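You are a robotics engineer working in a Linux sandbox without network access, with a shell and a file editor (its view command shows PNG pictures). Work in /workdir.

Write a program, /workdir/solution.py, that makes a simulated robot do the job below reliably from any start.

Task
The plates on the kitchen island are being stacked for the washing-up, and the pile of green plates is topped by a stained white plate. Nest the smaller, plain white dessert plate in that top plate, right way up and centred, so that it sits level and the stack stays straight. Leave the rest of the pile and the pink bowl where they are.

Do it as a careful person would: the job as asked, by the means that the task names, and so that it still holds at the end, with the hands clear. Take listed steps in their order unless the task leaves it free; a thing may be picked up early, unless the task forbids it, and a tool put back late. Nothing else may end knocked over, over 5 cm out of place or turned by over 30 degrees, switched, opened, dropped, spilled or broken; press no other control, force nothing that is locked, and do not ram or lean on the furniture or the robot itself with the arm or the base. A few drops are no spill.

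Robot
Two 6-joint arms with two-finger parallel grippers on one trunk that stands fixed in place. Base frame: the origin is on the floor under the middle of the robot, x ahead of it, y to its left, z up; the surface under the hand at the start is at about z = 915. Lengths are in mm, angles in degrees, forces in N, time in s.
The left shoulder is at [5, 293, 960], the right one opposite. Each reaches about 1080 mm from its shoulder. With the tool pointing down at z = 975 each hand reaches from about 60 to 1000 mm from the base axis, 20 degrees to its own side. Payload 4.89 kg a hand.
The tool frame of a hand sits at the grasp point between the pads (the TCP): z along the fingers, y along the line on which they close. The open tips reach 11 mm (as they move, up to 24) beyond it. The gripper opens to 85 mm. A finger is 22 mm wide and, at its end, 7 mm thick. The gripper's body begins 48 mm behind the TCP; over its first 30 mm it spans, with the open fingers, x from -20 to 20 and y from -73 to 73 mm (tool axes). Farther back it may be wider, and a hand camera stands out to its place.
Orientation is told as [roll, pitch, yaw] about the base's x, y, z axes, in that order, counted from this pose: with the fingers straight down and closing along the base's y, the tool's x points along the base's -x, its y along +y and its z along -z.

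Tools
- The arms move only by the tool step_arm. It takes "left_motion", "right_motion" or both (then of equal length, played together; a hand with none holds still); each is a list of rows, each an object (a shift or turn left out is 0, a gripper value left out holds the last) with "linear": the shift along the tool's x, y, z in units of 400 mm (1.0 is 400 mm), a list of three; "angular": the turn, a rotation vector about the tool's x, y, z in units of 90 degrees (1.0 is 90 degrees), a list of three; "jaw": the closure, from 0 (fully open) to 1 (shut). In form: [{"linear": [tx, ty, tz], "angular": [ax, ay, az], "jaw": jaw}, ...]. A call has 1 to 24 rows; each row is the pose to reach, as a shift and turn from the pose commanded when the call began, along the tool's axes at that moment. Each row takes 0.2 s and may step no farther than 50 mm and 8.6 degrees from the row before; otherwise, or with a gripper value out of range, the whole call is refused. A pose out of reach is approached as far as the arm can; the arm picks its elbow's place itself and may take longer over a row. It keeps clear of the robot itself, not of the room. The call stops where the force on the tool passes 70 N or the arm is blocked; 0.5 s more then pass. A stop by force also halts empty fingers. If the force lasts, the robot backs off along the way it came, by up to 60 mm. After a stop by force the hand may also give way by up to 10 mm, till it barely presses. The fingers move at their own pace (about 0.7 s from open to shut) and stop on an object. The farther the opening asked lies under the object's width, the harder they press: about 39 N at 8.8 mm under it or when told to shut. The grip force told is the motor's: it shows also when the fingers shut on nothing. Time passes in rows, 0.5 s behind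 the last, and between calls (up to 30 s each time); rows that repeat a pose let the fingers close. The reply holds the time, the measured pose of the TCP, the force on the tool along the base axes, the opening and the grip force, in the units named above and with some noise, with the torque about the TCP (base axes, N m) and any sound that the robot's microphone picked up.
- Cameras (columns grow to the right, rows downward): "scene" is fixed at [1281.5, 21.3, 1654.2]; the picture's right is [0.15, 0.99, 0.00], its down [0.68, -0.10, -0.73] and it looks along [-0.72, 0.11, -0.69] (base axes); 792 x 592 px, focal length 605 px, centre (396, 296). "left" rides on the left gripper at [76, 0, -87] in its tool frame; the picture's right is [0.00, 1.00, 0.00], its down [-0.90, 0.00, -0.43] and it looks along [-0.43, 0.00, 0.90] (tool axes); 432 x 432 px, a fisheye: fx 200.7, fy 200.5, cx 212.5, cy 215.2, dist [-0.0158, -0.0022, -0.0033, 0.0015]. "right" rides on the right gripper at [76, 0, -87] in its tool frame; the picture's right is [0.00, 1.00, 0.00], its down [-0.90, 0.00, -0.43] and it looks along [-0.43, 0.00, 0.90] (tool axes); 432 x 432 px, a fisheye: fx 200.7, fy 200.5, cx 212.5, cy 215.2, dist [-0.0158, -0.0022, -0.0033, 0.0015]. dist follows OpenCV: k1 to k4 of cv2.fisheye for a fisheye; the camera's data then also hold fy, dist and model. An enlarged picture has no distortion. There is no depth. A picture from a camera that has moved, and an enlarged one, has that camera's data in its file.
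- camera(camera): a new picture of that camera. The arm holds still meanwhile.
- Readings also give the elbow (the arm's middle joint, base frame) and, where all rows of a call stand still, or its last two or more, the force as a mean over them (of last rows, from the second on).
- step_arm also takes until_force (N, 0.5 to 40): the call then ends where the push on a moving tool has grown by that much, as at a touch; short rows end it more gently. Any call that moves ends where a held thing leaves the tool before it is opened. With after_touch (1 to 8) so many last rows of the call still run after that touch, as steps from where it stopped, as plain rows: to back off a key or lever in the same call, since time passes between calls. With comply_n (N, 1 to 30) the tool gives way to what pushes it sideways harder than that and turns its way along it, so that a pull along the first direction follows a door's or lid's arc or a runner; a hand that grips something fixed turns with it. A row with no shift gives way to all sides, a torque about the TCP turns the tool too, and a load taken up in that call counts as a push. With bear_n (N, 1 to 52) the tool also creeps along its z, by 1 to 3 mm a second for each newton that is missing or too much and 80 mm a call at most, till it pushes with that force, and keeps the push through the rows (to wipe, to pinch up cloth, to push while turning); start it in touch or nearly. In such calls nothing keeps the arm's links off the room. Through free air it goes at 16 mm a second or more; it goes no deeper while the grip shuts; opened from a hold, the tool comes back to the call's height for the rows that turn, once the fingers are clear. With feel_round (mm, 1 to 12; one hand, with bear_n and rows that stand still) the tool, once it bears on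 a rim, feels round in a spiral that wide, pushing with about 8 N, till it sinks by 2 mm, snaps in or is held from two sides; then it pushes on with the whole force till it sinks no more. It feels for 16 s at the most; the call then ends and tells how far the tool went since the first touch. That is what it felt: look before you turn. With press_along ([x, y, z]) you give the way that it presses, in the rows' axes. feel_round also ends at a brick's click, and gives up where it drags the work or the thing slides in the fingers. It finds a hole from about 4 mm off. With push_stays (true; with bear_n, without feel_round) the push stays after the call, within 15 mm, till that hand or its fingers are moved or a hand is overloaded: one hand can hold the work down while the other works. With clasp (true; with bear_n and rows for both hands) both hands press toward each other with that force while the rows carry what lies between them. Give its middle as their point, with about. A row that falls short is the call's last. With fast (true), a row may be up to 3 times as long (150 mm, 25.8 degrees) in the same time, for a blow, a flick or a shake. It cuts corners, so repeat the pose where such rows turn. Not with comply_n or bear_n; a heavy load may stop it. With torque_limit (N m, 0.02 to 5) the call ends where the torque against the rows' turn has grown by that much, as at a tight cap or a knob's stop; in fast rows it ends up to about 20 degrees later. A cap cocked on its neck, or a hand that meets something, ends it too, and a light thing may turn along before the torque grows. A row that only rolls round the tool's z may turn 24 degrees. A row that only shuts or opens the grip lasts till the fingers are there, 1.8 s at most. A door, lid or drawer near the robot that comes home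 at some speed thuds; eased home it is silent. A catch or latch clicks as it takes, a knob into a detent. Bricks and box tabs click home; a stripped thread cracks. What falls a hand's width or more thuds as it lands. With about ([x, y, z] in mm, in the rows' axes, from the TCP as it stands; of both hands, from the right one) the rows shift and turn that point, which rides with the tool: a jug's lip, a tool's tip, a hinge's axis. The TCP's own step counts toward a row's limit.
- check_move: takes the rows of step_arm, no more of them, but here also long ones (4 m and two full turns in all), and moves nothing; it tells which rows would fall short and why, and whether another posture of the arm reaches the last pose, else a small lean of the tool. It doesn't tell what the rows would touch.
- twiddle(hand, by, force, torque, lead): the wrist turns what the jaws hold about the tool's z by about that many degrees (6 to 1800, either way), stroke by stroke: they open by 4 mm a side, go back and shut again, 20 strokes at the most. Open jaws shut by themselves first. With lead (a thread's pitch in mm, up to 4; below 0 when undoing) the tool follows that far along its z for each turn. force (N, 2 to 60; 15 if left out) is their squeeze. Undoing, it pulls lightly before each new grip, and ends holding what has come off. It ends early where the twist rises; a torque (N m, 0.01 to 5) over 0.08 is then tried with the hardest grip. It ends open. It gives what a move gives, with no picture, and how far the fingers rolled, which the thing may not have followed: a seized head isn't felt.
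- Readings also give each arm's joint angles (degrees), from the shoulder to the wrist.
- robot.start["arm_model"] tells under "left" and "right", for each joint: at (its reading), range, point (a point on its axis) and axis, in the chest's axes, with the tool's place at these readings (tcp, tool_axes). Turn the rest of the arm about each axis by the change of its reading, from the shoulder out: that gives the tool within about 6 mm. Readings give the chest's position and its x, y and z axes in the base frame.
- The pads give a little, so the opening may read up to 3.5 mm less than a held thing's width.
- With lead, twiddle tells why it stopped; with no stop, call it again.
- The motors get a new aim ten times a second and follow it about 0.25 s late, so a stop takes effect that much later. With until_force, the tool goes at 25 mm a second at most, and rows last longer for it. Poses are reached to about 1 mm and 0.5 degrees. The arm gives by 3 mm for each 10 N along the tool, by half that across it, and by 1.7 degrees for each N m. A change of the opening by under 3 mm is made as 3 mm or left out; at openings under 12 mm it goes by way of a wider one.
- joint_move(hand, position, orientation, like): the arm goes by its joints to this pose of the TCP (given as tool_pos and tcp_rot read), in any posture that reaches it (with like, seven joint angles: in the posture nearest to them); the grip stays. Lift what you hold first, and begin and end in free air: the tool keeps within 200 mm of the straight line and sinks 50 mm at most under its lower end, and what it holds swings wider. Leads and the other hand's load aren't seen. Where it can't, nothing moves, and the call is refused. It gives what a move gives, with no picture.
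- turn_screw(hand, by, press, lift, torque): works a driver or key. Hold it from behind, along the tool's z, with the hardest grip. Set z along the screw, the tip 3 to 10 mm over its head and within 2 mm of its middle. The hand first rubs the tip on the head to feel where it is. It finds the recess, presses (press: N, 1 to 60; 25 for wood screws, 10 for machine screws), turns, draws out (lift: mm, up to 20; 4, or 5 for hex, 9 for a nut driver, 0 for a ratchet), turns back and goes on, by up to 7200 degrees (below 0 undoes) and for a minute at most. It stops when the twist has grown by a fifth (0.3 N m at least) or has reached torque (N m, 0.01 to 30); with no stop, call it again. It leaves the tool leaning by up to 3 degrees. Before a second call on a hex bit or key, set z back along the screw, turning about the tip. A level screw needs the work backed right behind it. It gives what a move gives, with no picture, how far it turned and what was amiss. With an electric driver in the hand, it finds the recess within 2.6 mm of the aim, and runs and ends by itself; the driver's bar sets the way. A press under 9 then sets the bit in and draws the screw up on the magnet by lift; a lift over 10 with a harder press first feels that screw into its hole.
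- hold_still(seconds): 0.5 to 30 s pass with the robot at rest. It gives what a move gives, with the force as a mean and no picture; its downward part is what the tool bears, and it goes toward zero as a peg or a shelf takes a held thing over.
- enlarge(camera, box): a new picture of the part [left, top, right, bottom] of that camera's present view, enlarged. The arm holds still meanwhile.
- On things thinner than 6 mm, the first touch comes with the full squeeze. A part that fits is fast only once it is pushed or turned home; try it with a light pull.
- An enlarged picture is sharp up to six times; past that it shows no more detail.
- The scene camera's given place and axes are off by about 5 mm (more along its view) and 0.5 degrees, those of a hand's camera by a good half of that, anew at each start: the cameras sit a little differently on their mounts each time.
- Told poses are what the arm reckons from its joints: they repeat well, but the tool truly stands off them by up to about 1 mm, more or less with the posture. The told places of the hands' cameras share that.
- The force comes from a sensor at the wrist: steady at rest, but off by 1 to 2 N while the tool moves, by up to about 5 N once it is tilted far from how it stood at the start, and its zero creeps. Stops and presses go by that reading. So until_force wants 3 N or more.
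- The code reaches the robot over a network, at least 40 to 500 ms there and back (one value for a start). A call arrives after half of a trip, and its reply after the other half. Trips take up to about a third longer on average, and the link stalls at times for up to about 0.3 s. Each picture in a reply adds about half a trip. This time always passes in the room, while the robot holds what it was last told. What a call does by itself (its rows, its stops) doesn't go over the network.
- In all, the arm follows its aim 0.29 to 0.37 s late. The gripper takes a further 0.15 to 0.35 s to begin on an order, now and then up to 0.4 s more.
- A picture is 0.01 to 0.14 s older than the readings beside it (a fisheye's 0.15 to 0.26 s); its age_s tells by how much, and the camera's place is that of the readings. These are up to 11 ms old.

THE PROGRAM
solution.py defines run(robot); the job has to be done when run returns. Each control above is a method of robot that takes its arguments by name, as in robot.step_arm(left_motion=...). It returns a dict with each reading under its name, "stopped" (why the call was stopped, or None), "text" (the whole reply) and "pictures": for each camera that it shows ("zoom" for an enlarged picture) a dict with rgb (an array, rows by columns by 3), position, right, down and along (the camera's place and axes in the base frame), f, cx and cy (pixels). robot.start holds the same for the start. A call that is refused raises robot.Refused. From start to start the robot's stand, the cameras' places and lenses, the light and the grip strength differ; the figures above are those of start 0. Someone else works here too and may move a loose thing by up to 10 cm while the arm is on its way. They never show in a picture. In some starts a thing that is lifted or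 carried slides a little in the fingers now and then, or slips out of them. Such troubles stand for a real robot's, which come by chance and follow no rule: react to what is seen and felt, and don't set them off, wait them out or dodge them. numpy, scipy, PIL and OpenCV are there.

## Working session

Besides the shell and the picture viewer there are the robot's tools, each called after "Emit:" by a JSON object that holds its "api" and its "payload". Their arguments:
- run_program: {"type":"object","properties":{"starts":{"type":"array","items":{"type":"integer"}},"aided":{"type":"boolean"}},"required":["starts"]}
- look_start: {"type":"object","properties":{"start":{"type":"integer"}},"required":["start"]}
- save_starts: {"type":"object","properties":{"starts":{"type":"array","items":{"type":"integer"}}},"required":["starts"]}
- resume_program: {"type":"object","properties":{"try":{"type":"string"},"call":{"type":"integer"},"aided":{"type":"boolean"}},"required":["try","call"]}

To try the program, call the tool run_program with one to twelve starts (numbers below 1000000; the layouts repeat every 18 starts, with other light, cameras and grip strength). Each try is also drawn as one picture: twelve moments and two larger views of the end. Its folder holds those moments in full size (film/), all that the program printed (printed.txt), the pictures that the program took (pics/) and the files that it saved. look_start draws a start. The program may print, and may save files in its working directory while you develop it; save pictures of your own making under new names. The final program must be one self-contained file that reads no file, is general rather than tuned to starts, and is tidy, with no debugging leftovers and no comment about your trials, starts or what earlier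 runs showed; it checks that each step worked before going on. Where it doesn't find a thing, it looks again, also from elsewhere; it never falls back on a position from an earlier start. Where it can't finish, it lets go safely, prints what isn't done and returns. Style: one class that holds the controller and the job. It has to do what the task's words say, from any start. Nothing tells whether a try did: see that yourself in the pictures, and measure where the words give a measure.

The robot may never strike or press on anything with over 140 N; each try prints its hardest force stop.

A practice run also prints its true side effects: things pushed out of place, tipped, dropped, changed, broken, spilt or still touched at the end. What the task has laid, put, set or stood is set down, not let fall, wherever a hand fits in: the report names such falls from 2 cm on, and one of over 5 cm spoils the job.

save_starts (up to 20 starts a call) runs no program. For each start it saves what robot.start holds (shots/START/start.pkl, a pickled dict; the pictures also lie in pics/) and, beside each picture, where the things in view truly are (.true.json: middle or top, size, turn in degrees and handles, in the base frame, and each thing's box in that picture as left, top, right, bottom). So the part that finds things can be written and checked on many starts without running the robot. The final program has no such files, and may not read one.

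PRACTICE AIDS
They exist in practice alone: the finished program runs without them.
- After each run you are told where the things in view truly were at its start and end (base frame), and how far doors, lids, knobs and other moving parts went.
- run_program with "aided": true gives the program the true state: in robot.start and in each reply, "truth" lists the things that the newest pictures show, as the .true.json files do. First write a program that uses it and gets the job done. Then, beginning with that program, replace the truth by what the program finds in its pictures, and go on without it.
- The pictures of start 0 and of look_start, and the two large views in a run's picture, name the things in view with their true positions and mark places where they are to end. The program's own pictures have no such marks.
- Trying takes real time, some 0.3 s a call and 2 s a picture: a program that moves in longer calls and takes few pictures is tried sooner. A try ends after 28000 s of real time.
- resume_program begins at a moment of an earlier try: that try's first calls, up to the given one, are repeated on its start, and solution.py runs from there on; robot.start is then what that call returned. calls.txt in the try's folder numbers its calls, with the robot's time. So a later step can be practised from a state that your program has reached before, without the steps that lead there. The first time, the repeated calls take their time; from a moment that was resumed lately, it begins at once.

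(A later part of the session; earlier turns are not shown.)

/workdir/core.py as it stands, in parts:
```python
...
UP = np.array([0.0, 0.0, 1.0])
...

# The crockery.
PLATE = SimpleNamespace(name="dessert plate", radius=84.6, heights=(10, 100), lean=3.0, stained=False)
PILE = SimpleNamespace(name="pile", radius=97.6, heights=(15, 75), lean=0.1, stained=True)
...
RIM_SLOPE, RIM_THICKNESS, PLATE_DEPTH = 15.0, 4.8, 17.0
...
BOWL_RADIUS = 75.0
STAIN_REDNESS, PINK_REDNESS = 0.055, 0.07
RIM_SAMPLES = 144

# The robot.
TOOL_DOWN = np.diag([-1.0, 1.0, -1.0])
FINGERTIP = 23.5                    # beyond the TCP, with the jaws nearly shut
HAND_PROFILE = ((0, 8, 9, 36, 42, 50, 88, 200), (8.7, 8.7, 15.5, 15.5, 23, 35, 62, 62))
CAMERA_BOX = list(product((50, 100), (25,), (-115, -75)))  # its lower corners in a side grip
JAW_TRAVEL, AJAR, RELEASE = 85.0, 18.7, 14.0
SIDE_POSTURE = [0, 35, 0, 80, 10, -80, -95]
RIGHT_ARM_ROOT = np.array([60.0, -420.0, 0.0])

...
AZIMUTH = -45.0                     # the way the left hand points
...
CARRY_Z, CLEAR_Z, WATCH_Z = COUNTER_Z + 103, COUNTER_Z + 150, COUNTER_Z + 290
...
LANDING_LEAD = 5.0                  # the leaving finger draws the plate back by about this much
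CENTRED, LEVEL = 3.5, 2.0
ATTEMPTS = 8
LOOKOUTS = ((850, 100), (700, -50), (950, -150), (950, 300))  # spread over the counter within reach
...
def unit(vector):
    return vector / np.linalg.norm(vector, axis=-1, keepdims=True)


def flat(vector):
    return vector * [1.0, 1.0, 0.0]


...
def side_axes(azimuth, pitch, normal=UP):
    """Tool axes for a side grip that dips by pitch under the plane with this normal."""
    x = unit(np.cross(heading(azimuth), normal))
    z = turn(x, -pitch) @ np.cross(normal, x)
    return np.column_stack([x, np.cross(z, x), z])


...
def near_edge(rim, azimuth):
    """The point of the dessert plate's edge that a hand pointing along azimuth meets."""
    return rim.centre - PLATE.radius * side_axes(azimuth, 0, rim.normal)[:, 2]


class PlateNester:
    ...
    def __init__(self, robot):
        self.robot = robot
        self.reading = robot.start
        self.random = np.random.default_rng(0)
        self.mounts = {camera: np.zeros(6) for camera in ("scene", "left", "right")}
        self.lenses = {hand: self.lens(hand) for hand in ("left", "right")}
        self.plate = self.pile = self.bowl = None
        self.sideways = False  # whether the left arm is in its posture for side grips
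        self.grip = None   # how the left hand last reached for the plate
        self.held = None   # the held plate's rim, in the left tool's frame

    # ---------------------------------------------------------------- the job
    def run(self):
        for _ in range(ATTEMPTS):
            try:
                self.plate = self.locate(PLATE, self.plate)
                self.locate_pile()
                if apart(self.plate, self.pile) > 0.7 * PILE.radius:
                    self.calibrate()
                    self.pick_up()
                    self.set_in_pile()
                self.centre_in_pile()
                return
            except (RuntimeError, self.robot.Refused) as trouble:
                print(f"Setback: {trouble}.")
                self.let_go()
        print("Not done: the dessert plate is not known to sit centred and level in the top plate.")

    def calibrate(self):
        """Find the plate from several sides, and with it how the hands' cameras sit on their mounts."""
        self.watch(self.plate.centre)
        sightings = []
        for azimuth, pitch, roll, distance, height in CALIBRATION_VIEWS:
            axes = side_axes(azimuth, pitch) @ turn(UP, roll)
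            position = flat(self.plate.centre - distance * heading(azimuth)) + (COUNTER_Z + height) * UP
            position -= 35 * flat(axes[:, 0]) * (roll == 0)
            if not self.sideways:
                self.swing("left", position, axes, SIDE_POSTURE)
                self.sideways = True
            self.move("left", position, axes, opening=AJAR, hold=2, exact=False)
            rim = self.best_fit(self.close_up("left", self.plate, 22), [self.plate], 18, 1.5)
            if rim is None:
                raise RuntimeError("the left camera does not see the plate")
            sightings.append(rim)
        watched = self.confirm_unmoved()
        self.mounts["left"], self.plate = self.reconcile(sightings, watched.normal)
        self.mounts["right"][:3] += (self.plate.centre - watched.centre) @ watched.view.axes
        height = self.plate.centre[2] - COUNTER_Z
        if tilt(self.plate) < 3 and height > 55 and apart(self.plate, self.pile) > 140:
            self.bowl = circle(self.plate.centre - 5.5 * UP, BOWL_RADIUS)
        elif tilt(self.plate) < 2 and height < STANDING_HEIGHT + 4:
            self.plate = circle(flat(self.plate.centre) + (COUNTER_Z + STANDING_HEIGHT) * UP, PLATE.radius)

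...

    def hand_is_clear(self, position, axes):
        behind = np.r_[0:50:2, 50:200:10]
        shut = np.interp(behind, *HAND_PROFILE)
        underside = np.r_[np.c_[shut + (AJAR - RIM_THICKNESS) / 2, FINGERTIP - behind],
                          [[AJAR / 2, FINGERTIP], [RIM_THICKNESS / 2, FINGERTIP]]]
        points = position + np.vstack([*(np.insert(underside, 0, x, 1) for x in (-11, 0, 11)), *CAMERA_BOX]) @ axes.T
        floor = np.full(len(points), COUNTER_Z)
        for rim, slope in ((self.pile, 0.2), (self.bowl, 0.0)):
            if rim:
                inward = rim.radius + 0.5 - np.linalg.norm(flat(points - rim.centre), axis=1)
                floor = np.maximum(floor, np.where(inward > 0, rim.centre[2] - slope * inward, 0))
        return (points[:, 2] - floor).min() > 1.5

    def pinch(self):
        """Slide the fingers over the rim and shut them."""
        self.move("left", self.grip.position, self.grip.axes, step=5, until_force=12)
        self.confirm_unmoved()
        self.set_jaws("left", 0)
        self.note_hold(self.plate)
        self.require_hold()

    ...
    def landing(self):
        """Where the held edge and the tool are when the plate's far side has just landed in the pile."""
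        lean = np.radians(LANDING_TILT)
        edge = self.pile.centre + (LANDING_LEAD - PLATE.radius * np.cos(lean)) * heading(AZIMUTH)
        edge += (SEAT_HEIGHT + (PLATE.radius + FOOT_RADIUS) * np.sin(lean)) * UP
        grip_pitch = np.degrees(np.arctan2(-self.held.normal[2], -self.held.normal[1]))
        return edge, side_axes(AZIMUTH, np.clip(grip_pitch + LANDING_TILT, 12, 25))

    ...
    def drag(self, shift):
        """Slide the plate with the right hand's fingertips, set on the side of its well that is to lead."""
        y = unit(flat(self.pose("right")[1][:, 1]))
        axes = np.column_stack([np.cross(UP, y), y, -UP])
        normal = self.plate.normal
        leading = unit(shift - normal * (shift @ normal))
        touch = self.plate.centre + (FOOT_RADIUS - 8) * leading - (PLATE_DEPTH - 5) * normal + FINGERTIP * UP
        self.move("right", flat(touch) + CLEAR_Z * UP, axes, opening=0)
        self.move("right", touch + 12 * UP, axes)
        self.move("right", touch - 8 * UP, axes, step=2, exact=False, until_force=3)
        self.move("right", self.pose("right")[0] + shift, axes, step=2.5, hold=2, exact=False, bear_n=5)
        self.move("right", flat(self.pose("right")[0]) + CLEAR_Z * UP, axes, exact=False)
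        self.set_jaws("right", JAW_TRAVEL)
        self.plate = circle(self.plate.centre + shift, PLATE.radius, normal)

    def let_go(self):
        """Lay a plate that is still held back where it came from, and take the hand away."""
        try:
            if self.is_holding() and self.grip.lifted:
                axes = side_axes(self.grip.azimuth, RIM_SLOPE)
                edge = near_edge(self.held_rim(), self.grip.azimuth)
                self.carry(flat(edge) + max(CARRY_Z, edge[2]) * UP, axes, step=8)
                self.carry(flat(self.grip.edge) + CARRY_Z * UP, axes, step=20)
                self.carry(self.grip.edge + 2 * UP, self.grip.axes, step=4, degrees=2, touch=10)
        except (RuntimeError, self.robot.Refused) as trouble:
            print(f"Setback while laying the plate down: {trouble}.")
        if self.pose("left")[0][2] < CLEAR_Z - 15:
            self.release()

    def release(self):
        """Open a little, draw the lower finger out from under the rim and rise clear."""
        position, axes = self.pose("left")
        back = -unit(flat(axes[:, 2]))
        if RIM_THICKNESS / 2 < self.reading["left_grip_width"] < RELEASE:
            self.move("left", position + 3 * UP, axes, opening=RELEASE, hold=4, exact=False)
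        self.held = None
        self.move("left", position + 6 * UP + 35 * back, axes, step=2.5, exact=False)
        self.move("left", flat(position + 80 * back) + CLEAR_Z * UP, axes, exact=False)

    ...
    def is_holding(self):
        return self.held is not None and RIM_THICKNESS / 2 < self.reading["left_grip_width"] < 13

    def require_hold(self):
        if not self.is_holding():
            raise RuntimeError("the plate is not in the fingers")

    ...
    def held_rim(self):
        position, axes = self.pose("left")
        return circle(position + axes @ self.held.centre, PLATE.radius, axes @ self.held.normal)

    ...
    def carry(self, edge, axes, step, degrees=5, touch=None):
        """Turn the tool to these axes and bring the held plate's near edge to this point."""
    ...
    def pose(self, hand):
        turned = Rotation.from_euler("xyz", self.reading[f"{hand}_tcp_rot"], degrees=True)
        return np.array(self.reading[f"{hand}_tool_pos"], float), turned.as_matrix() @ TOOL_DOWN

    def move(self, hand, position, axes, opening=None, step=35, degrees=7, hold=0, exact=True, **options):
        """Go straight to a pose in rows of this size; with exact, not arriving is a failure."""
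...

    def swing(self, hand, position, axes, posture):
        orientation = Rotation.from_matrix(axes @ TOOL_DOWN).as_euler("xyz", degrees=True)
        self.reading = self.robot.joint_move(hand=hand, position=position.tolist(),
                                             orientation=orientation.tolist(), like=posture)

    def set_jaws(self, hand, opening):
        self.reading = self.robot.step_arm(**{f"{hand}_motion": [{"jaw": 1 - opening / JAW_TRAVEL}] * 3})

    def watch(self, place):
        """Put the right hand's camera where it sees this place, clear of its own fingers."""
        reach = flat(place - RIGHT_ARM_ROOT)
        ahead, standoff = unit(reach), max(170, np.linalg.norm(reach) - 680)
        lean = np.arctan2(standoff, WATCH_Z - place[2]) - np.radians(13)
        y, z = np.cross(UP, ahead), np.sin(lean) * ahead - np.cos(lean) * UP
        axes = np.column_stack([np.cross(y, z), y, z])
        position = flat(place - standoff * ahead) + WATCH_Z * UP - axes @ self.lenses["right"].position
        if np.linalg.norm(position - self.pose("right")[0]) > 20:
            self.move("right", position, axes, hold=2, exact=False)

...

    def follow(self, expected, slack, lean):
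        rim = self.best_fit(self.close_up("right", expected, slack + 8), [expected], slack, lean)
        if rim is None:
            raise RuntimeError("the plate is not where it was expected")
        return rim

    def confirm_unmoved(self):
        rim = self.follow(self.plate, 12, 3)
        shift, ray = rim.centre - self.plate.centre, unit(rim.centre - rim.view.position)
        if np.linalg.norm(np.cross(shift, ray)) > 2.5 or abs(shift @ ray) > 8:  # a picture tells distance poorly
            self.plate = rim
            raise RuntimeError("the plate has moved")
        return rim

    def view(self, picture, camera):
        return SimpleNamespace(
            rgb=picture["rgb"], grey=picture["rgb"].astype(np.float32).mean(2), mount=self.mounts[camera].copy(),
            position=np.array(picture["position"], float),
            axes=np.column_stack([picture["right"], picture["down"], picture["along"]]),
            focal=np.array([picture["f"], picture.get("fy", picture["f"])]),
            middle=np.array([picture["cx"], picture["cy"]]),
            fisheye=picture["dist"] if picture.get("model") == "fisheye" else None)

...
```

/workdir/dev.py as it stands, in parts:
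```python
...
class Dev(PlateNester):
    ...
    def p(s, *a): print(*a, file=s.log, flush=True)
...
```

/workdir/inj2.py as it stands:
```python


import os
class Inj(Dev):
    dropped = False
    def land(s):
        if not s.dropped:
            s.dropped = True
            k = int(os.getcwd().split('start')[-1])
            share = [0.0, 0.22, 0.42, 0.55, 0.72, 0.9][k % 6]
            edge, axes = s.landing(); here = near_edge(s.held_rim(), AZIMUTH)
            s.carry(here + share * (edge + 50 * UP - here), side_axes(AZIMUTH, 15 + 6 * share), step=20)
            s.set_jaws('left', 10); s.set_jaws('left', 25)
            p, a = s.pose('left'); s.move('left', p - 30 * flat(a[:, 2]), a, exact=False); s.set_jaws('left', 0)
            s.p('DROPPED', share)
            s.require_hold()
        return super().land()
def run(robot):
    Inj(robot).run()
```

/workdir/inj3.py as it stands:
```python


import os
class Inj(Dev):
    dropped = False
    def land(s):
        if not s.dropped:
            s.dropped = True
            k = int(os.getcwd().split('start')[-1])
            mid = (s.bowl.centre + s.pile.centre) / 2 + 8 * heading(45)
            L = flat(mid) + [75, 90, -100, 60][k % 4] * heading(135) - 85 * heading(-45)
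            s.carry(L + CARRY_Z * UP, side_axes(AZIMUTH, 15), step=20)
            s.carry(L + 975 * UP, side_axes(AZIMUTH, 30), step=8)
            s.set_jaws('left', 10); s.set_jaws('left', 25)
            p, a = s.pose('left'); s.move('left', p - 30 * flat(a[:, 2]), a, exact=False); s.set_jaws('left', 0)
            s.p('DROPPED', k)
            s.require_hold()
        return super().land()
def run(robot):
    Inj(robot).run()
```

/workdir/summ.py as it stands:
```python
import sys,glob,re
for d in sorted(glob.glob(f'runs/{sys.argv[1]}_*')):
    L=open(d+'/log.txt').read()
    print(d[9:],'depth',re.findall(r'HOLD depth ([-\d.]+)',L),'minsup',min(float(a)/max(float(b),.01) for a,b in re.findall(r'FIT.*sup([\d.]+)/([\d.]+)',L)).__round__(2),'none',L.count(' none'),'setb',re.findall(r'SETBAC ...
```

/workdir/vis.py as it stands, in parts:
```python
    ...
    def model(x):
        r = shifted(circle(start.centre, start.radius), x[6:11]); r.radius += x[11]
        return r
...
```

```bash
cd /workdir && python3 - <<'E'
s=open('core.py').read()
def rep(a,b):
    global s
    assert s.count(a)==1,(a,s.count(a)); s=s.replace(a,b)
rep('''# The crockery.
''','''# The crockery; heights are the range of a rim over the counter, lean the play that a fit allows it.
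''')
rep('''STAIN_REDNESS, PINK_REDNESS = 0.055, 0.07
RIM_SAMPLES = 144
''','''STAIN_REDNESS, PINK_REDNESS = 0.055, 0.07  # red less green, by brightness, over that of white china
RIM_SAMPLES = 144
''')
rep('''HAND_PROFILE = (''','''# Distances behind the fingertips, and half the hand's thickness there when it is shut on a rim.
HAND_PROFILE = (''')
rep('''JAW_TRAVEL, AJAR, RELEASE = 85.0, 18.7, 14.0
SIDE_POSTURE = [0, 35, 0, 80, 10, -80, -95]
''','''JAW_TRAVEL, AJAR, RELEASE = 85.0, 18.7, 14.0  # openings: wide, to take a rim, to let go of it
SIDE_POSTURE = [0, 35, 0, 80, 10, -80, -95]   # of the left arm's joints
''')
rep('''CENTRED, LEVEL = 3.5, 2.0
''','''CENTRED, LEVEL = 3.5, 2.0           # the offset and tilt that a finished nest stays under
''')
rep('''        self.sideways = False  # whether the left arm is in its posture for side grips
        self.grip = None   # how the left hand last reached for the plate
        self.held = None   # the held plate's rim, in the left tool's frame
''','''        self.sideways = False  # whether the left arm is in its posture for side grips
        self.grip = None       # how the left hand last reached for the plate
        self.held = None       # the held plate's rim, in the left tool's frame
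''')
rep('''        self.reading = robot.start
''','''        self.troubles = (RuntimeError, ValueError, robot.Refused)
        self.reading = robot.start
''')
s=s.replace('except (RuntimeError, self.robot.Refused) as trouble:','except self.troubles as trouble:')
a=s.index('    def let_go(self):'); b=s.index('    def release(self')
s=s[:a]+'''    def let_go(self):
        """Free the left hand safely after a setback."""
        for step in (self.lay_back, self.release):
            try:
                step()
            except self.troubles as trouble:
                print(f"Setback while letting go: {trouble}.")

    def lay_back(self):
        """Lay a plate that is held in the air back where it came from."""
        if not (self.is_holding() and self.grip.lifted):
            return
        axes = side_axes(self.grip.azimuth, RIM_SLOPE)
        edge = near_edge(self.held_rim(), self.grip.azimuth)
        self.carry(flat(edge) + max(CARRY_Z, edge[2]) * UP, axes, step=8)
        self.carry(flat(self.grip.edge) + CARRY_Z * UP, axes, step=20)
        self.carry(self.grip.edge + 2 * UP, self.grip.axes, step=4, degrees=2, touch=10)

'''+s[b:]
rep('''        position, axes = self.pose("left")
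        back = -unit(flat(axes[:, 2]))
''','''        position, axes = self.pose("left")
        if position[2] > CLEAR_Z - 15:
            return
        back = -unit(flat(axes[:, 2]))
''')
rep('''        self.set_jaws("right", JAW_TRAVEL)
''','')
rep('''            self.move("right", position, axes, hold=2, exact=False)''','''            self.move("right", position, axes, opening=JAW_TRAVEL, hold=2, exact=False)''')
rep('''    def hand_is_clear(self, position, axes):
''','''    def hand_is_clear(self, position, axes):
        """Whether the underside of the hand, ajar in this pose, stays above the counter, the bowl and the pile."""
''')
rep('''    def confirm_unmoved(self):
''','''    def confirm_unmoved(self):
        """Look at the plate again and give that sighting; a plate that has moved is a setback."""
''')
rep('''    def follow(self, expected, slack, lean):
''','''    def follow(self, expected, slack, lean):
        """The dessert plate, near where it is expected."""
''')
rep('''    def view(self, picture, camera):
''','''    def view(self, picture, camera):
        """A picture with its camera's model."""
''')
s=s.replace('self.set_jaws("left", ','self.set_jaws(')
rep('''    def set_jaws(self, hand, opening):
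        self.reading = self.robot.step_arm(**{f"{hand}_motion": [{"jaw": 1 - opening / JAW_TRAVEL}] * 3})''','''    def set_jaws(self, opening):
        self.reading = self.robot.step_arm(left_motion=[{"jaw": 1 - opening / JAW_TRAVEL}] * 3)''')
rep('''                self.swing("left", position, axes, SIDE_POSTURE)
                self.sideways = True
''','''                self.swing_sideways(position, axes)
''')
rep('''    def swing(self, hand, position, axes, posture):
        orientation = Rotation.from_matrix(axes @ TOOL_DOWN).as_euler("xyz", degrees=True)
        self.reading = self.robot.joint_move(hand=hand, position=position.tolist(),
                                             orientation=orientation.tolist(), like=posture)
''','''    def swing_sideways(self, position, axes):
        """Take the left arm by its joints to this pose, in the posture for side grips."""
        orientation = Rotation.from_matrix(axes @ TOOL_DOWN).as_euler("xyz", degrees=True)
        self.reading = self.robot.joint_move(hand="left", position=position.tolist(),
                                             orientation=orientation.tolist(), like=SIDE_POSTURE)
        if self.reading["stopped"]:
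            raise RuntimeError("the left arm was stopped on its way into the side posture")
        self.sideways = True
''')
open('core.py','w').write(s)
E
sed -i "s/s.set_jaws('left', /s.set_jaws(/g" inj2.py inj3.py; awk 'length>120' core.py; python3 -c "import core"; grep -n "set_jaws\|swing" core.py; cat core.py dev.py > solution.py
```

```text
148:                self.swing_sideways(position, axes)
223:        self.set_jaws(0)
235:        self.set_jaws(AJAR)
435:    def swing_sideways(self, position, axes):
444:    def set_jaws(self, opening):
```

Emit:
{"api": "run_program", "payload": {"starts": [2001,2002,2003,2004,2005,2006,2007,2008,2009,2010,2011,2012]}}

```text
start 2001: the program ran to its end; ended at 61 s after 46 calls; force stops 0; side effects: none; picture: runs/022_start2001/film.png
truly, at the start (base frame, mm): snack plate middle [933.0, 198.0, 976.0], turned -135.0 degrees; lunch plate top [721.0, -42.0, 940.0], turned -135.0 degrees; lunch plate middle [721.0, -42.0, 945.0], turned -135.0 degrees; side plate middle [721.0, -42.0, 940.0], turned -135.0 degrees; side plate middle [721.0, -42.0, 935.0], turned -135.0 degrees; side plate middle [721.0, -42.0, 930.0], turned -135.0 degrees; side plate middle [721.0, -42.0, 925.0], turned -135.0 degrees
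truly, at the end (base frame, mm): snack plate middle [720.0, -41.0, 950.0], turned -135.0 degrees; lunch plate top [721.0, -42.0, 940.0], turned -135.0 degrees; lunch plate middle [721.0, -42.0, 945.0], turned -135.0 degrees; side plate middle [721.0, -42.0, 940.0], turned -135.0 degrees; side plate middle [721.0, -42.0, 935.0], turned -135.0 degrees; side plate middle [721.0, -42.0, 930.0], turned -135.0 degrees; side plate middle [721.0, -42.0, 925.0], turned -135.0 degrees; pen middle [877.0, -141.0, 919.0], turned -60.0 degrees; cereal bowl middle [933.0, 198.0, 946.0], turned -135.0 degrees
Done: the plate is nested 2.1 mm off centre, tilted 0.1 degrees.

start 2002: the program ran to its end; ended at 79 s after 46 calls; force stops 0; side effects: none; picture: runs/022_start2002/film.png
truly, at the start (base frame, mm): snack plate middle [969.0, 163.0, 976.0], turned -135.0 degrees; lunch plate top [757.0, -78.0, 940.0], turned -135.0 degrees; lunch plate middle [757.0, -78.0, 945.0], turned -135.0 degrees; side plate middle [757.0, -78.0, 940.0], turned -135.0 degrees; side plate middle [757.0, -78.0, 935.0], turned -135.0 degrees; side plate middle [757.0, -78.0, 930.0], turned -135.0 degrees; side plate middle [757.0, -78.0, 925.0], turned -135.0 degrees
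truly, at the end (base frame, mm): snack plate middle [756.0, -77.0, 950.0], turned -135.0 degrees; lunch plate top [757.0, -78.0, 940.0], turned -135.0 degrees; lunch plate middle [757.0, -78.0, 945.0], turned -135.0 degrees; side plate middle [757.0, -78.0, 940.0], turned -135.0 degrees; side plate middle [757.0, -78.0, 935.0], turned -135.0 degrees; side plate middle [757.0, -78.0, 930.0], turned -135.0 degrees; side plate middle [757.0, -78.0, 925.0], turned -135.0 degrees; pen middle [912.0, -177.0, 919.0], turned -60.0 degrees; cereal bowl middle [969.0, 163.0, 946.0], turned -135.0 degrees
Done: the plate is nested 0.5 mm off centre, tilted 0.4 degrees.

start 2003: the program ran to its end; ended at 65 s after 46 calls; force stops 0; side effects: none; picture: runs/022_start2003/film.png
truly, at the start (base frame, mm): snack plate middle [898.0, 163.0, 976.0], turned -135.0 degrees; lunch plate top [686.0, -78.0, 940.0], turned -135.0 degrees
truly, at the end (base frame, mm): snack plate middle [685.0, -76.0, 950.0], turned -135.0 degrees; lunch plate top [686.0, -78.0, 940.0], turned -135.0 degrees; lunch plate middle [686.0, -78.0, 945.0], turned -135.0 degrees; side plate middle [686.0, -78.0, 940.0], turned -135.0 degrees; side plate middle [686.0, -78.0, 935.0], turned -135.0 degrees; side plate middle [686.0, -78.0, 930.0], turned -135.0 degrees; side plate middle [686.0, -78.0, 925.0], turned -135.0 degrees; pen middle [841.0, -177.0, 919.0], turned -60.0 degrees; cereal bowl middle [898.0, 163.0, 946.0], turned -135.0 degrees
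Done: the plate is nested 1.6 mm off centre, tilted 0.2 degrees.

start 2004: the program ran to its end; ended at 69 s after 46 calls; force stops 0; side effects: none; picture: runs/022_start2004/film.png
truly, at the start (base frame, mm): snack plate middle [933.0, 127.0, 976.0], turned -135.0 degrees; lunch plate top [721.0, -113.0, 940.0], turned -135.0 degrees; lunch plate middle [721.0, -113.0, 945.0], turned -135.0 degrees; side plate middle [721.0, -113.0, 940.0], turned -135.0 degrees; side plate middle [721.0, -113.0, 935.0], turned -135.0 degrees; side plate middle [721.0, -113.0, 930.0], turned -135.0 degrees; side plate middle [721.0, -113.0, 925.0], turned -135.0 degrees
truly, at the end (base frame, mm): snack plate middle [719.0, -111.0, 950.0], turned -135.0 degrees; lunch plate top [721.0, -113.0, 940.0], turned -135.0 degrees; lunch plate middle [721.0, -113.0, 945.0], turned -135.0 degrees; side plate middle [721.0, -113.0, 940.0], turned -135.0 degrees; side plate middle [721.0, -113.0, 935.0], turned -135.0 degrees; side plate middle [721.0, -113.0, 930.0], turned -135.0 degrees; side plate middle [721.0, -113.0, 925.0], turned -135.0 degrees; pen middle [877.0, -212.0, 919.0], turned -60.0 degrees; cereal bowl middle [933.0, 127.0, 946.0], turned -135.0 degrees
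Done: the plate is nested 2.4 mm off centre, tilted 0.5 degrees.

start 2005: the program ran to its end; ended at 59 s after 46 calls; force stops 0; side effects: none; picture: runs/022_start2005/film.png
truly, at the start (base frame, mm): snack plate middle [933.0, 198.0, 976.0], turned -135.0 degrees; lunch plate top [721.0, -42.0, 940.0], turned -135.0 degrees; lunch plate middle [721.0, -42.0, 945.0], turned -135.0 degrees; side plate middle [721.0, -42.0, 940.0], turned -135.0 degrees; side plate middle [721.0, -42.0, 935.0], turned -135.0 degrees; side plate middle [721.0, -42.0, 930.0], turned -135.0 degrees; side plate middle [721.0, -42.0, 925.0], turned -135.0 degrees
truly, at the end (base frame, mm): snack plate middle [723.0, -44.0, 950.0], turned -135.0 degrees; lunch plate top [721.0, -42.0, 940.0], turned -135.0 degrees; lunch plate middle [721.0, -42.0, 945.0], turned -135.0 degrees; side plate middle [721.0, -42.0, 940.0], turned -135.0 degrees; side plate middle [721.0, -42.0, 935.0], turned -135.0 degrees; side plate middle [721.0, -42.0, 930.0], turned -135.0 degrees; side plate middle [721.0, -42.0, 925.0], turned -135.0 degrees; pen middle [877.0, -141.0, 919.0], turned -60.0 degrees; cereal bowl middle [933.0, 198.0, 946.0], turned -135.0 degrees
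Done: the plate is nested 2.0 mm off centre, tilted 0.2 degrees.

start 2006: the program ran to its end; ended at 73 s after 46 calls; force stops 0; side effects: none; picture: runs/022_start2006/film.png
truly, at the start (base frame, mm): snack plate middle [969.0, 163.0, 976.0], turned -135.0 degrees; lunch plate top [757.0, -78.0, 940.0], turned -135.0 degrees
truly, at the end (base frame, mm): snack plate middle [757.0, -77.0, 950.0], turned -135.0 degrees; lunch plate top [757.0, -77.0, 940.0], turned -135.0 degrees; lunch plate middle [757.0, -77.0, 945.0], turned -135.0 degrees; side plate middle [757.0, -78.0, 940.0], turned -135.0 degrees; side plate middle [757.0, -78.0, 935.0], turned -135.0 degrees; side plate middle [757.0, -78.0, 930.0], turned -135.0 degrees; side plate middle [757.0, -78.0, 925.0], turned -135.0 degrees; pen middle [912.0, -177.0, 919.0], turned -60.0 degrees; cereal bowl middle [969.0, 163.0, 946.0], turned -135.0 degrees
Done: the plate is nested 0.8 mm off centre, tilted 0.2 degrees.

start 2007: the program ran to its end; ended at 66 s after 46 calls; force stops 0; side effects: none; picture: runs/022_start2007/film.png
truly, at the start (base frame, mm): snack plate middle [898.0, 163.0, 976.0], turned -135.0 degrees; lunch plate top [686.0, -78.0, 940.0], turned -135.0 degrees; lunch plate middle [686.0, -78.0, 945.0], turned -135.0 degrees; side plate middle [686.0, -78.0, 940.0], turned -135.0 degrees; side plate middle [686.0, -78.0, 935.0], turned -135.0 degrees; side plate middle [686.0, -78.0, 930.0], turned -135.0 degrees; side plate middle [686.0, -78.0, 925.0], turned -135.0 degrees
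truly, at the end (base frame, mm): snack plate middle [686.0, -77.0, 950.0], turned -135.0 degrees; lunch plate top [686.0, -78.0, 940.0], turned -135.0 degrees; lunch plate middle [686.0, -78.0, 945.0], turned -135.0 degrees; side plate middle [686.0, -78.0, 940.0], turned -135.0 degrees; side plate middle [686.0, -78.0, 935.0], turned -135.0 degrees; side plate middle [686.0, -78.0, 930.0], turned -135.0 degrees; side plate middle [686.0, -78.0, 925.0], turned -135.0 degrees; pen middle [841.0, -177.0, 919.0], turned -60.0 degrees; cereal bowl middle [898.0, 163.0, 946.0], turned -135.0 degrees
Done: the plate is nested 0.9 mm off centre, tilted 0.2 degrees.

start 2008: the program ran to its end; ended at 64 s after 46 calls; force stops 0; side effects: none; picture: runs/022_start2008/film.png
truly, at the start (base frame, mm): snack plate middle [933.0, 127.0, 976.0], turned -135.0 degrees; lunch plate top [721.0, -113.0, 940.0], turned -135.0 degrees
truly, at the end (base frame, mm): snack plate middle [721.0, -113.0, 950.0], turned -135.0 degrees; lunch plate top [721.0, -113.0, 940.0], turned -135.0 degrees; lunch plate middle [721.0, -113.0, 945.0], turned -135.0 degrees; side plate middle [721.0, -113.0, 940.0], turned -135.0 degrees; side plate middle [721.0, -113.0, 935.0], turned -135.0 degrees; side plate middle [721.0, -113.0, 930.0], turned -135.0 degrees; side plate middle [721.0, -113.0, 925.0], turned -135.0 degrees; pen middle [877.0, -212.0, 919.0], turned -60.0 degrees; cereal bowl middle [933.0, 127.0, 946.0], turned -135.0 degrees
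Done: the plate is nested 0.3 mm off centre, tilted 0.4 degrees.

start 2009: the program ran to its end; ended at 65 s after 46 calls; force stops 0; side effects: none; picture: runs/022_start2009/film.png
truly, at the start (base frame, mm): snack plate middle [933.0, 198.0, 976.0], turned -135.0 degrees; lunch plate top [721.0, -42.0, 940.0], turned -135.0 degrees; lunch plate middle [721.0, -42.0, 945.0], turned -135.0 degrees; side plate middle [721.0, -42.0, 940.0], turned -135.0 degrees; side plate middle [721.0, -42.0, 935.0], turned -135.0 degrees; side plate middle [721.0, -42.0, 930.0], turned -135.0 degrees; side plate middle [721.0, -42.0, 925.0], turned -135.0 degrees
truly, at the end (base frame, mm): snack plate middle [720.0, -41.0, 950.0], turned -135.0 degrees; lunch plate top [721.0, -42.0, 940.0], turned -135.0 degrees; lunch plate middle [721.0, -42.0, 945.0], turned -135.0 degrees; side plate middle [721.0, -42.0, 940.0], turned -135.0 degrees; side plate middle [721.0, -42.0, 935.0], turned -135.0 degrees; side plate middle [721.0, -42.0, 930.0], turned -135.0 degrees; side plate middle [721.0, -42.0, 925.0], turned -135.0 degrees; pen middle [877.0, -141.0, 919.0], turned -60.0 degrees; cereal bowl middle [933.0, 198.0, 946.0], turned -135.0 degrees
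Done: the plate is nested 1.8 mm off centre, tilted 0.4 degrees.

start 2010: the program ran to its end; ended at 65 s after 46 calls; force stops 0; side effects: none; picture: runs/022_start2010/film.png
truly, at the start (base frame, mm): snack plate middle [898.0, 163.0, 976.0], turned -135.0 degrees; lunch plate top [686.0, -78.0, 940.0], turned -135.0 degrees; lunch plate middle [686.0, -78.0, 945.0], turned -135.0 degrees; side plate middle [686.0, -78.0, 940.0], turned -135.0 degrees; side plate middle [686.0, -78.0, 935.0], turned -135.0 degrees; side plate middle [686.0, -78.0, 930.0], turned -135.0 degrees; side plate middle [686.0, -78.0, 925.0], turned -135.0 degrees
truly, at the end (base frame, mm): snack plate middle [687.0, -78.0, 950.0], turned -135.0 degrees; lunch plate top [686.0, -78.0, 940.0], turned -135.0 degrees; lunch plate middle [686.0, -78.0, 945.0], turned -135.0 degrees; side plate middle [686.0, -78.0, 940.0], turned -135.0 degrees; side plate middle [686.0, -78.0, 935.0], turned -135.0 degrees; side plate middle [686.0, -78.0, 930.0], turned -135.0 degrees; side plate middle [686.0, -78.0, 925.0], turned -135.0 degrees; pen middle [841.0, -177.0, 919.0], turned -60.0 degrees; cereal bowl middle [898.0, 163.0, 946.0], turned -135.0 degrees
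Done: the plate is nested 0.7 mm off centre, tilted 0.2 degrees.

start 2011: the program ran to its end; ended at 72 s after 46 calls; force stops 0; side effects: none; picture: runs/022_start2011/film.png
truly, at the start (base frame, mm): snack plate middle [933.0, 127.0, 976.0], turned -135.0 degrees; lunch plate top [721.0, -113.0, 940.0], turned -135.0 degrees
truly, at the end (base frame, mm): snack plate middle [722.0, -113.0, 950.0], turned -135.0 degrees; lunch plate top [721.0, -113.0, 940.0], turned -135.0 degrees; lunch plate middle [721.0, -113.0, 945.0], turned -135.0 degrees; side plate middle [721.0, -113.0, 940.0], turned -135.0 degrees; side plate middle [721.0, -113.0, 935.0], turned -135.0 degrees; side plate middle [721.0, -113.0, 930.0], turned -135.0 degrees; side plate middle [721.0, -113.0, 925.0], turned -135.0 degrees; pen middle [877.0, -212.0, 919.0], turned -60.0 degrees; cereal bowl middle [933.0, 127.0, 946.0], turned -135.0 degrees
Done: the plate is nested 1.2 mm off centre, tilted 0.7 degrees.

start 2012: the program ran to its end; ended at 67 s after 46 calls; force stops 0; side effects: none; picture: runs/022_start2012/film.png
truly, at the start (base frame, mm): snack plate middle [933.0, 198.0, 976.0], turned -135.0 degrees; lunch plate top [721.0, -42.0, 940.0], turned -135.0 degrees
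truly, at the end (base frame, mm): snack plate middle [721.0, -42.0, 950.0], turned -135.0 degrees; lunch plate top [721.0, -42.0, 940.0], turned -135.0 degrees; lunch plate middle [721.0, -42.0, 945.0], turned -135.0 degrees; side plate middle [721.0, -42.0, 940.0], turned -135.0 degrees; side plate middle [721.0, -42.0, 935.0], turned -135.0 degrees; side plate middle [721.0, -42.0, 930.0], turned -135.0 degrees; side plate middle [721.0, -42.0, 925.0], turned -135.0 degrees; pen middle [877.0, -141.0, 919.0], turned -60.0 degrees; cereal bowl middle [933.0, 198.0, 946.0], turned -135.0 degrees
Done: the plate is nested 0.8 mm off centre, tilted 0.2 degrees.
```

```bash
cd /workdir && python3 summ.py 022
```

```text
start2001 depth ['20.4', '20.0', '20.0', '19.7'] minsup 0.78 none 0 setb [] maxF 5.4
start2002 depth ['20.6', '20.6', '20.4', '20.5'] minsup 0.79 none 0 setb [] maxF 4.7
start2003 depth ['20.6', '14.9', '14.9', '14.8'] minsup 0.77 none 0 setb [] maxF 5.2
start2004 depth ['21.4', '21.5', '21.8', '21.9'] minsup 0.83 none 0 setb [] maxF 3.6
start2005 depth ['20.9', '19.8', '19.8', '19.6'] minsup 0.78 none 0 setb [] maxF 4.0
start2006 depth ['20.4', '20.0', '20.1', '20.2'] minsup 0.74 none 0 setb [] maxF 2.9
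start2007 depth ['17.9', '15.6', '15.6', '15.4'] minsup 0.83 none 0 setb [] maxF 5.2
start2008 depth ['20.8', '19.7', '20.3', '20.1'] minsup 0.78 none 0 setb [] maxF 4.0
start2009 depth ['21.1', '20.7', '20.5', '20.4'] minsup 0.78 none 0 setb [] maxF 3.5
start2010 depth ['20.1', '20.1', '20.1', '19.9'] minsup 0.84 none 0 setb [] maxF 6.0
start2011 depth ['20.9', '21.2', '21.2', '21.0'] minsup 0.8 none 0 setb [] maxF 4.5
start2012 depth ['18.8', '18.9', '19.0', '18.5'] minsup 0.78 none 0 setb [] maxF 5.6
```

```bash
cd /workdir && cat > inj5.py <<'E'


import os
class Inj(Dev):
    done = False
    def k(s): return int(os.getcwd().split('start')[-1]) % 6
    def land(s):
        if not s.done:
            s.done = True
            if s.k() == 0: raise RuntimeError('injected at lift')
            if s.k() == 1:
                super().land(); raise RuntimeError('injected after landing')
            share = {2: 0.1, 3: 0.33, 4: 0.62, 5: 0.8}[s.k()]
            edge, axes = s.landing(); here = near_edge(s.held_rim(), AZIMUTH)
            s.carry(here + share * (edge + 50 * UP - here), side_axes(AZIMUTH, 15 + 6 * share), step=20)
            s.set_jaws(60); s.set_jaws(0)
            s.p('DROPPED', share)
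            s.require_hold()
        return super().land()
def run(robot):
    Inj(robot).run()
E
cat core.py dev.py inj5.py > solution.py
```

```text
(no output)
```

Emit:
{"api": "run_program", "payload": {"starts": [6,7,8,9,10,11], "aided": true}}

```text
start 6: the program ran to its end; ended at 131 s after 84 calls; force stops 0; side effects: none; picture: runs/023_start6/film.png
truly, at the start (base frame, mm): snack plate middle [933.0, 127.0, 976.0], turned -135.0 degrees; lunch plate top [721.0, -113.0, 940.0], turned -135.0 degrees; lunch plate middle [721.0, -113.0, 945.0], turned -135.0 degrees; side plate middle [721.0, -113.0, 940.0], turned -135.0 degrees; side plate middle [721.0, -113.0, 935.0], turned -135.0 degrees; side plate middle [721.0, -113.0, 930.0], turned -135.0 degrees; side plate middle [721.0, -113.0, 925.0], turned -135.0 degrees; pen middle [877.0, -212.0, 919.0], turned -60.0 degrees
truly, at the end (base frame, mm): snack plate middle [722.0, -112.0, 950.0], turned -135.0 degrees; lunch plate top [721.0, -113.0, 940.0], turned -135.0 degrees; lunch plate middle [721.0, -113.0, 945.0], turned -135.0 degrees; side plate middle [721.0, -113.0, 940.0], turned -135.0 degrees; side plate middle [721.0, -113.0, 935.0], turned -135.0 degrees; side plate middle [721.0, -113.0, 930.0], turned -135.0 degrees; side plate middle [721.0, -113.0, 925.0], turned -135.0 degrees; pen middle [877.0, -212.0, 919.0], turned -60.0 degrees; cereal bowl middle [933.0, 127.0, 946.0], turned -135.0 degrees
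Setback: injected at lift.
Done: the plate is nested 1.1 mm off centre, tilted 0.6 degrees.

start 7: the program ran to its end; ended at 125 s after 83 calls; force stops 0; side effects: none; picture: runs/023_start7/film.png
truly, at the start (base frame, mm): snack plate middle [933.0, 198.0, 976.0], turned -135.0 degrees; lunch plate top [721.0, -42.0, 940.0], turned -135.0 degrees; lunch plate middle [721.0, -42.0, 945.0], turned -135.0 degrees; side plate middle [721.0, -42.0, 940.0], turned -135.0 degrees; side plate middle [721.0, -42.0, 935.0], turned -135.0 degrees; side plate middle [721.0, -42.0, 930.0], turned -135.0 degrees; side plate middle [721.0, -42.0, 925.0], turned -135.0 degrees
truly, at the end (base frame, mm): snack plate middle [721.0, -42.0, 950.0], turned -135.0 degrees; lunch plate top [721.0, -42.0, 940.0], turned -135.0 degrees; lunch plate middle [721.0, -42.0, 945.0], turned -135.0 degrees; side plate middle [721.0, -42.0, 940.0], turned -135.0 degrees; side plate middle [721.0, -42.0, 935.0], turned -135.0 degrees; side plate middle [721.0, -42.0, 930.0], turned -135.0 degrees; side plate middle [721.0, -42.0, 925.0], turned -135.0 degrees; pen middle [877.0, -141.0, 919.0], turned -60.0 degrees; cereal bowl middle [933.0, 198.0, 946.0], turned -135.0 degrees
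Setback: injected after landing.
Done: the plate is nested 0.9 mm off centre, tilted 0.1 degrees.

start 8: the program ran to its end; ended at 81 s after 49 calls; force stops 0; side effects: none; picture: runs/023_start8/film.png
truly, at the start (base frame, mm): snack plate middle [969.0, 163.0, 976.0], turned -135.0 degrees; lunch plate top [757.0, -78.0, 940.0], turned -135.0 degrees
truly, at the end (base frame, mm): snack plate middle [756.0, -78.0, 950.0], turned -134.0 degrees; lunch plate top [757.0, -78.0, 940.0], turned -135.0 degrees; lunch plate middle [757.0, -78.0, 945.0], turned -135.0 degrees; side plate middle [757.0, -78.0, 940.0], turned -135.0 degrees; side plate middle [757.0, -78.0, 935.0], turned -135.0 degrees; side plate middle [757.0, -78.0, 930.0], turned -135.0 degrees; side plate middle [757.0, -78.0, 925.0], turned -135.0 degrees; pen middle [912.0, -177.0, 919.0], turned -60.0 degrees; cereal bowl middle [965.0, 161.0, 946.0], turned -127.0 degrees
Done: the plate is nested 0.2 mm off centre, tilted 0.1 degrees.

start 9: the program ran to its end; ended at 107 s after 79 calls; force stops 0; side effects: none; picture: runs/023_start9/film.png
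truly, at the start (base frame, mm): snack plate middle [898.0, 163.0, 976.0], turned -135.0 degrees; lunch plate top [686.0, -78.0, 940.0], turned -135.0 degrees; lunch plate middle [686.0, -78.0, 945.0], turned -135.0 degrees; side plate middle [686.0, -78.0, 940.0], turned -135.0 degrees; side plate middle [686.0, -78.0, 935.0], turned -135.0 degrees; side plate middle [686.0, -78.0, 930.0], turned -135.0 degrees; side plate middle [686.0, -78.0, 925.0], turned -135.0 degrees
truly, at the end (base frame, mm): snack plate middle [685.0, -80.0, 950.0], turned -141.0 degrees; lunch plate top [685.0, -83.0, 940.0], turned -138.0 degrees; lunch plate middle [685.0, -83.0, 945.0], turned -138.0 degrees; side plate middle [685.0, -83.0, 940.0], turned -138.0 degrees; side plate middle [685.0, -83.0, 935.0], turned -137.0 degrees; side plate middle [685.0, -83.0, 930.0], turned -137.0 degrees; side plate middle [685.0, -83.0, 925.0], turned -137.0 degrees; pen middle [841.0, -177.0, 919.0], turned -60.0 degrees; cereal bowl middle [899.0, 163.0, 946.0], turned -135.0 degrees
Setback: the plate is not in the fingers.
Done: the plate is nested 2.4 mm off centre, tilted 0.4 degrees.

start 10: the program ran to its end; ended at 126 s after 81 calls; force stops 0; side effects: none; picture: runs/023_start10/film.png
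truly, at the start (base frame, mm): snack plate middle [933.0, 127.0, 976.0], turned -135.0 degrees; lunch plate top [721.0, -113.0, 940.0], turned -135.0 degrees; lunch plate middle [721.0, -113.0, 945.0], turned -135.0 degrees; side plate middle [721.0, -113.0, 940.0], turned -135.0 degrees; side plate middle [721.0, -113.0, 935.0], turned -135.0 degrees; side plate middle [721.0, -113.0, 930.0], turned -135.0 degrees; side plate middle [721.0, -113.0, 925.0], turned -135.0 degrees; pen middle [877.0, -212.0, 919.0], turned -60.0 degrees
truly, at the end (base frame, mm): snack plate middle [721.0, -110.0, 950.0], turned -114.0 degrees; lunch plate top [721.0, -113.0, 940.0], turned -134.0 degrees; lunch plate middle [721.0, -113.0, 946.0], turned -134.0 degrees; side plate middle [721.0, -113.0, 940.0], turned -135.0 degrees; side plate middle [721.0, -113.0, 935.0], turned -135.0 degrees; side plate middle [721.0, -113.0, 930.0], turned -135.0 degrees; side plate middle [721.0, -113.0, 925.0], turned -135.0 degrees; pen middle [877.0, -212.0, 919.0], turned -60.0 degrees; cereal bowl middle [933.0, 127.0, 946.0], turned -135.0 degrees
Setback: the plate is not in the fingers.
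Done: the plate is nested 3.3 mm off centre, tilted 0.4 degrees.

start 11: the program ran to its end; ended at 93 s after 65 calls; force stops 0; side effects: none; picture: runs/023_start11/film.png
truly, at the start (base frame, mm): snack plate middle [933.0, 198.0, 976.0], turned -135.0 degrees; lunch plate top [721.0, -42.0, 940.0], turned -135.0 degrees
truly, at the end (base frame, mm): snack plate middle [720.0, -43.0, 950.0], turned -144.0 degrees; lunch plate top [721.0, -42.0, 940.0], turned -135.0 degrees; lunch plate middle [721.0, -42.0, 945.0], turned -135.0 degrees; side plate middle [721.0, -42.0, 940.0], turned -135.0 degrees; side plate middle [721.0, -42.0, 935.0], turned -135.0 degrees; side plate middle [721.0, -42.0, 930.0], turned -135.0 degrees; side plate middle [721.0, -42.0, 925.0], turned -135.0 degrees; pen middle [877.0, -141.0, 919.0], turned -60.0 degrees; cereal bowl middle [933.0, 198.0, 946.0], turned -135.0 degrees
Setback: the plate is not in the fingers.
Done: the plate is nested 1.0 mm off centre, tilted 0.3 degrees.
```

```bash
cd /workdir && python3 summ.py 023; grep -h SETBACK runs/023*/log.txt | cut -c1-160
```

```text
start10 depth ['21.6', '21.5', '16.5', '16.9', '16.8'] minsup 0.84 none 1 setb ['the plate is not in the fingers '] maxF 8.7
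start11 depth ['21.5'] minsup 0.78 none 2 setb ['the plate is not in the fingers '] maxF 6.0
start6 depth ['20.5', '20.7', '20.5', '20.4', '20.3'] minsup 0.81 none 0 setb ['injected at lift '] maxF 7.2
start7 depth ['20.8', '21.5', '21.3', '21.3', '20.6', '21.5', '21.4', '21.4'] minsup 0.76 none 0 setb ['injected after landing '] maxF 2.7
start8 depth ['20.9', '12.4', '12.5', '12.3'] minsup 0.76 none 0 setb [] maxF 4.1
start9 depth ['21.3', '21.8', '11.6', '11.7', '11.6'] minsup 0.75 none 1 setb ['the plate is not in the fingers '] maxF 4.3
SETBACK the plate is not in the fingers [([833.0, 9.0, 936.0], 13), ([721.0, -114.0, 946.0], 0), ([933.0, 127.0, 946.0], 0)]
SETBACK the plate is not in the fingers [([758.0, -10.0, 959.0], 11), ([721.0, -43.0, 946.0], 0), ([933.0, 198.0, 946.0], 0)]
SETBACK injected at lift [([915.0, 145.0, 1012.0], 0), ([721.0, -113.0, 945.0], 0), ([933.0, 127.0, 946.0], 0)]
SETBACK injected after landing [([724.0, -46.0, 957.0], 6), ([721.0, -42.0, 945.0], 0), ([933.0, 198.0, 946.0], 0)]
SETBACK the plate is not in the fingers [([789.0, 55.0, 934.0], 11), ([686.0, -78.0, 945.0], 0), ([899.0, 163.0, 946.0], 0)]
```

```bash
cd /workdir && cp core.py solution.py && grep -n "open(\|pickle\|truth" solution.py; wc -l solution.py
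```

```text
711 solution.py
```

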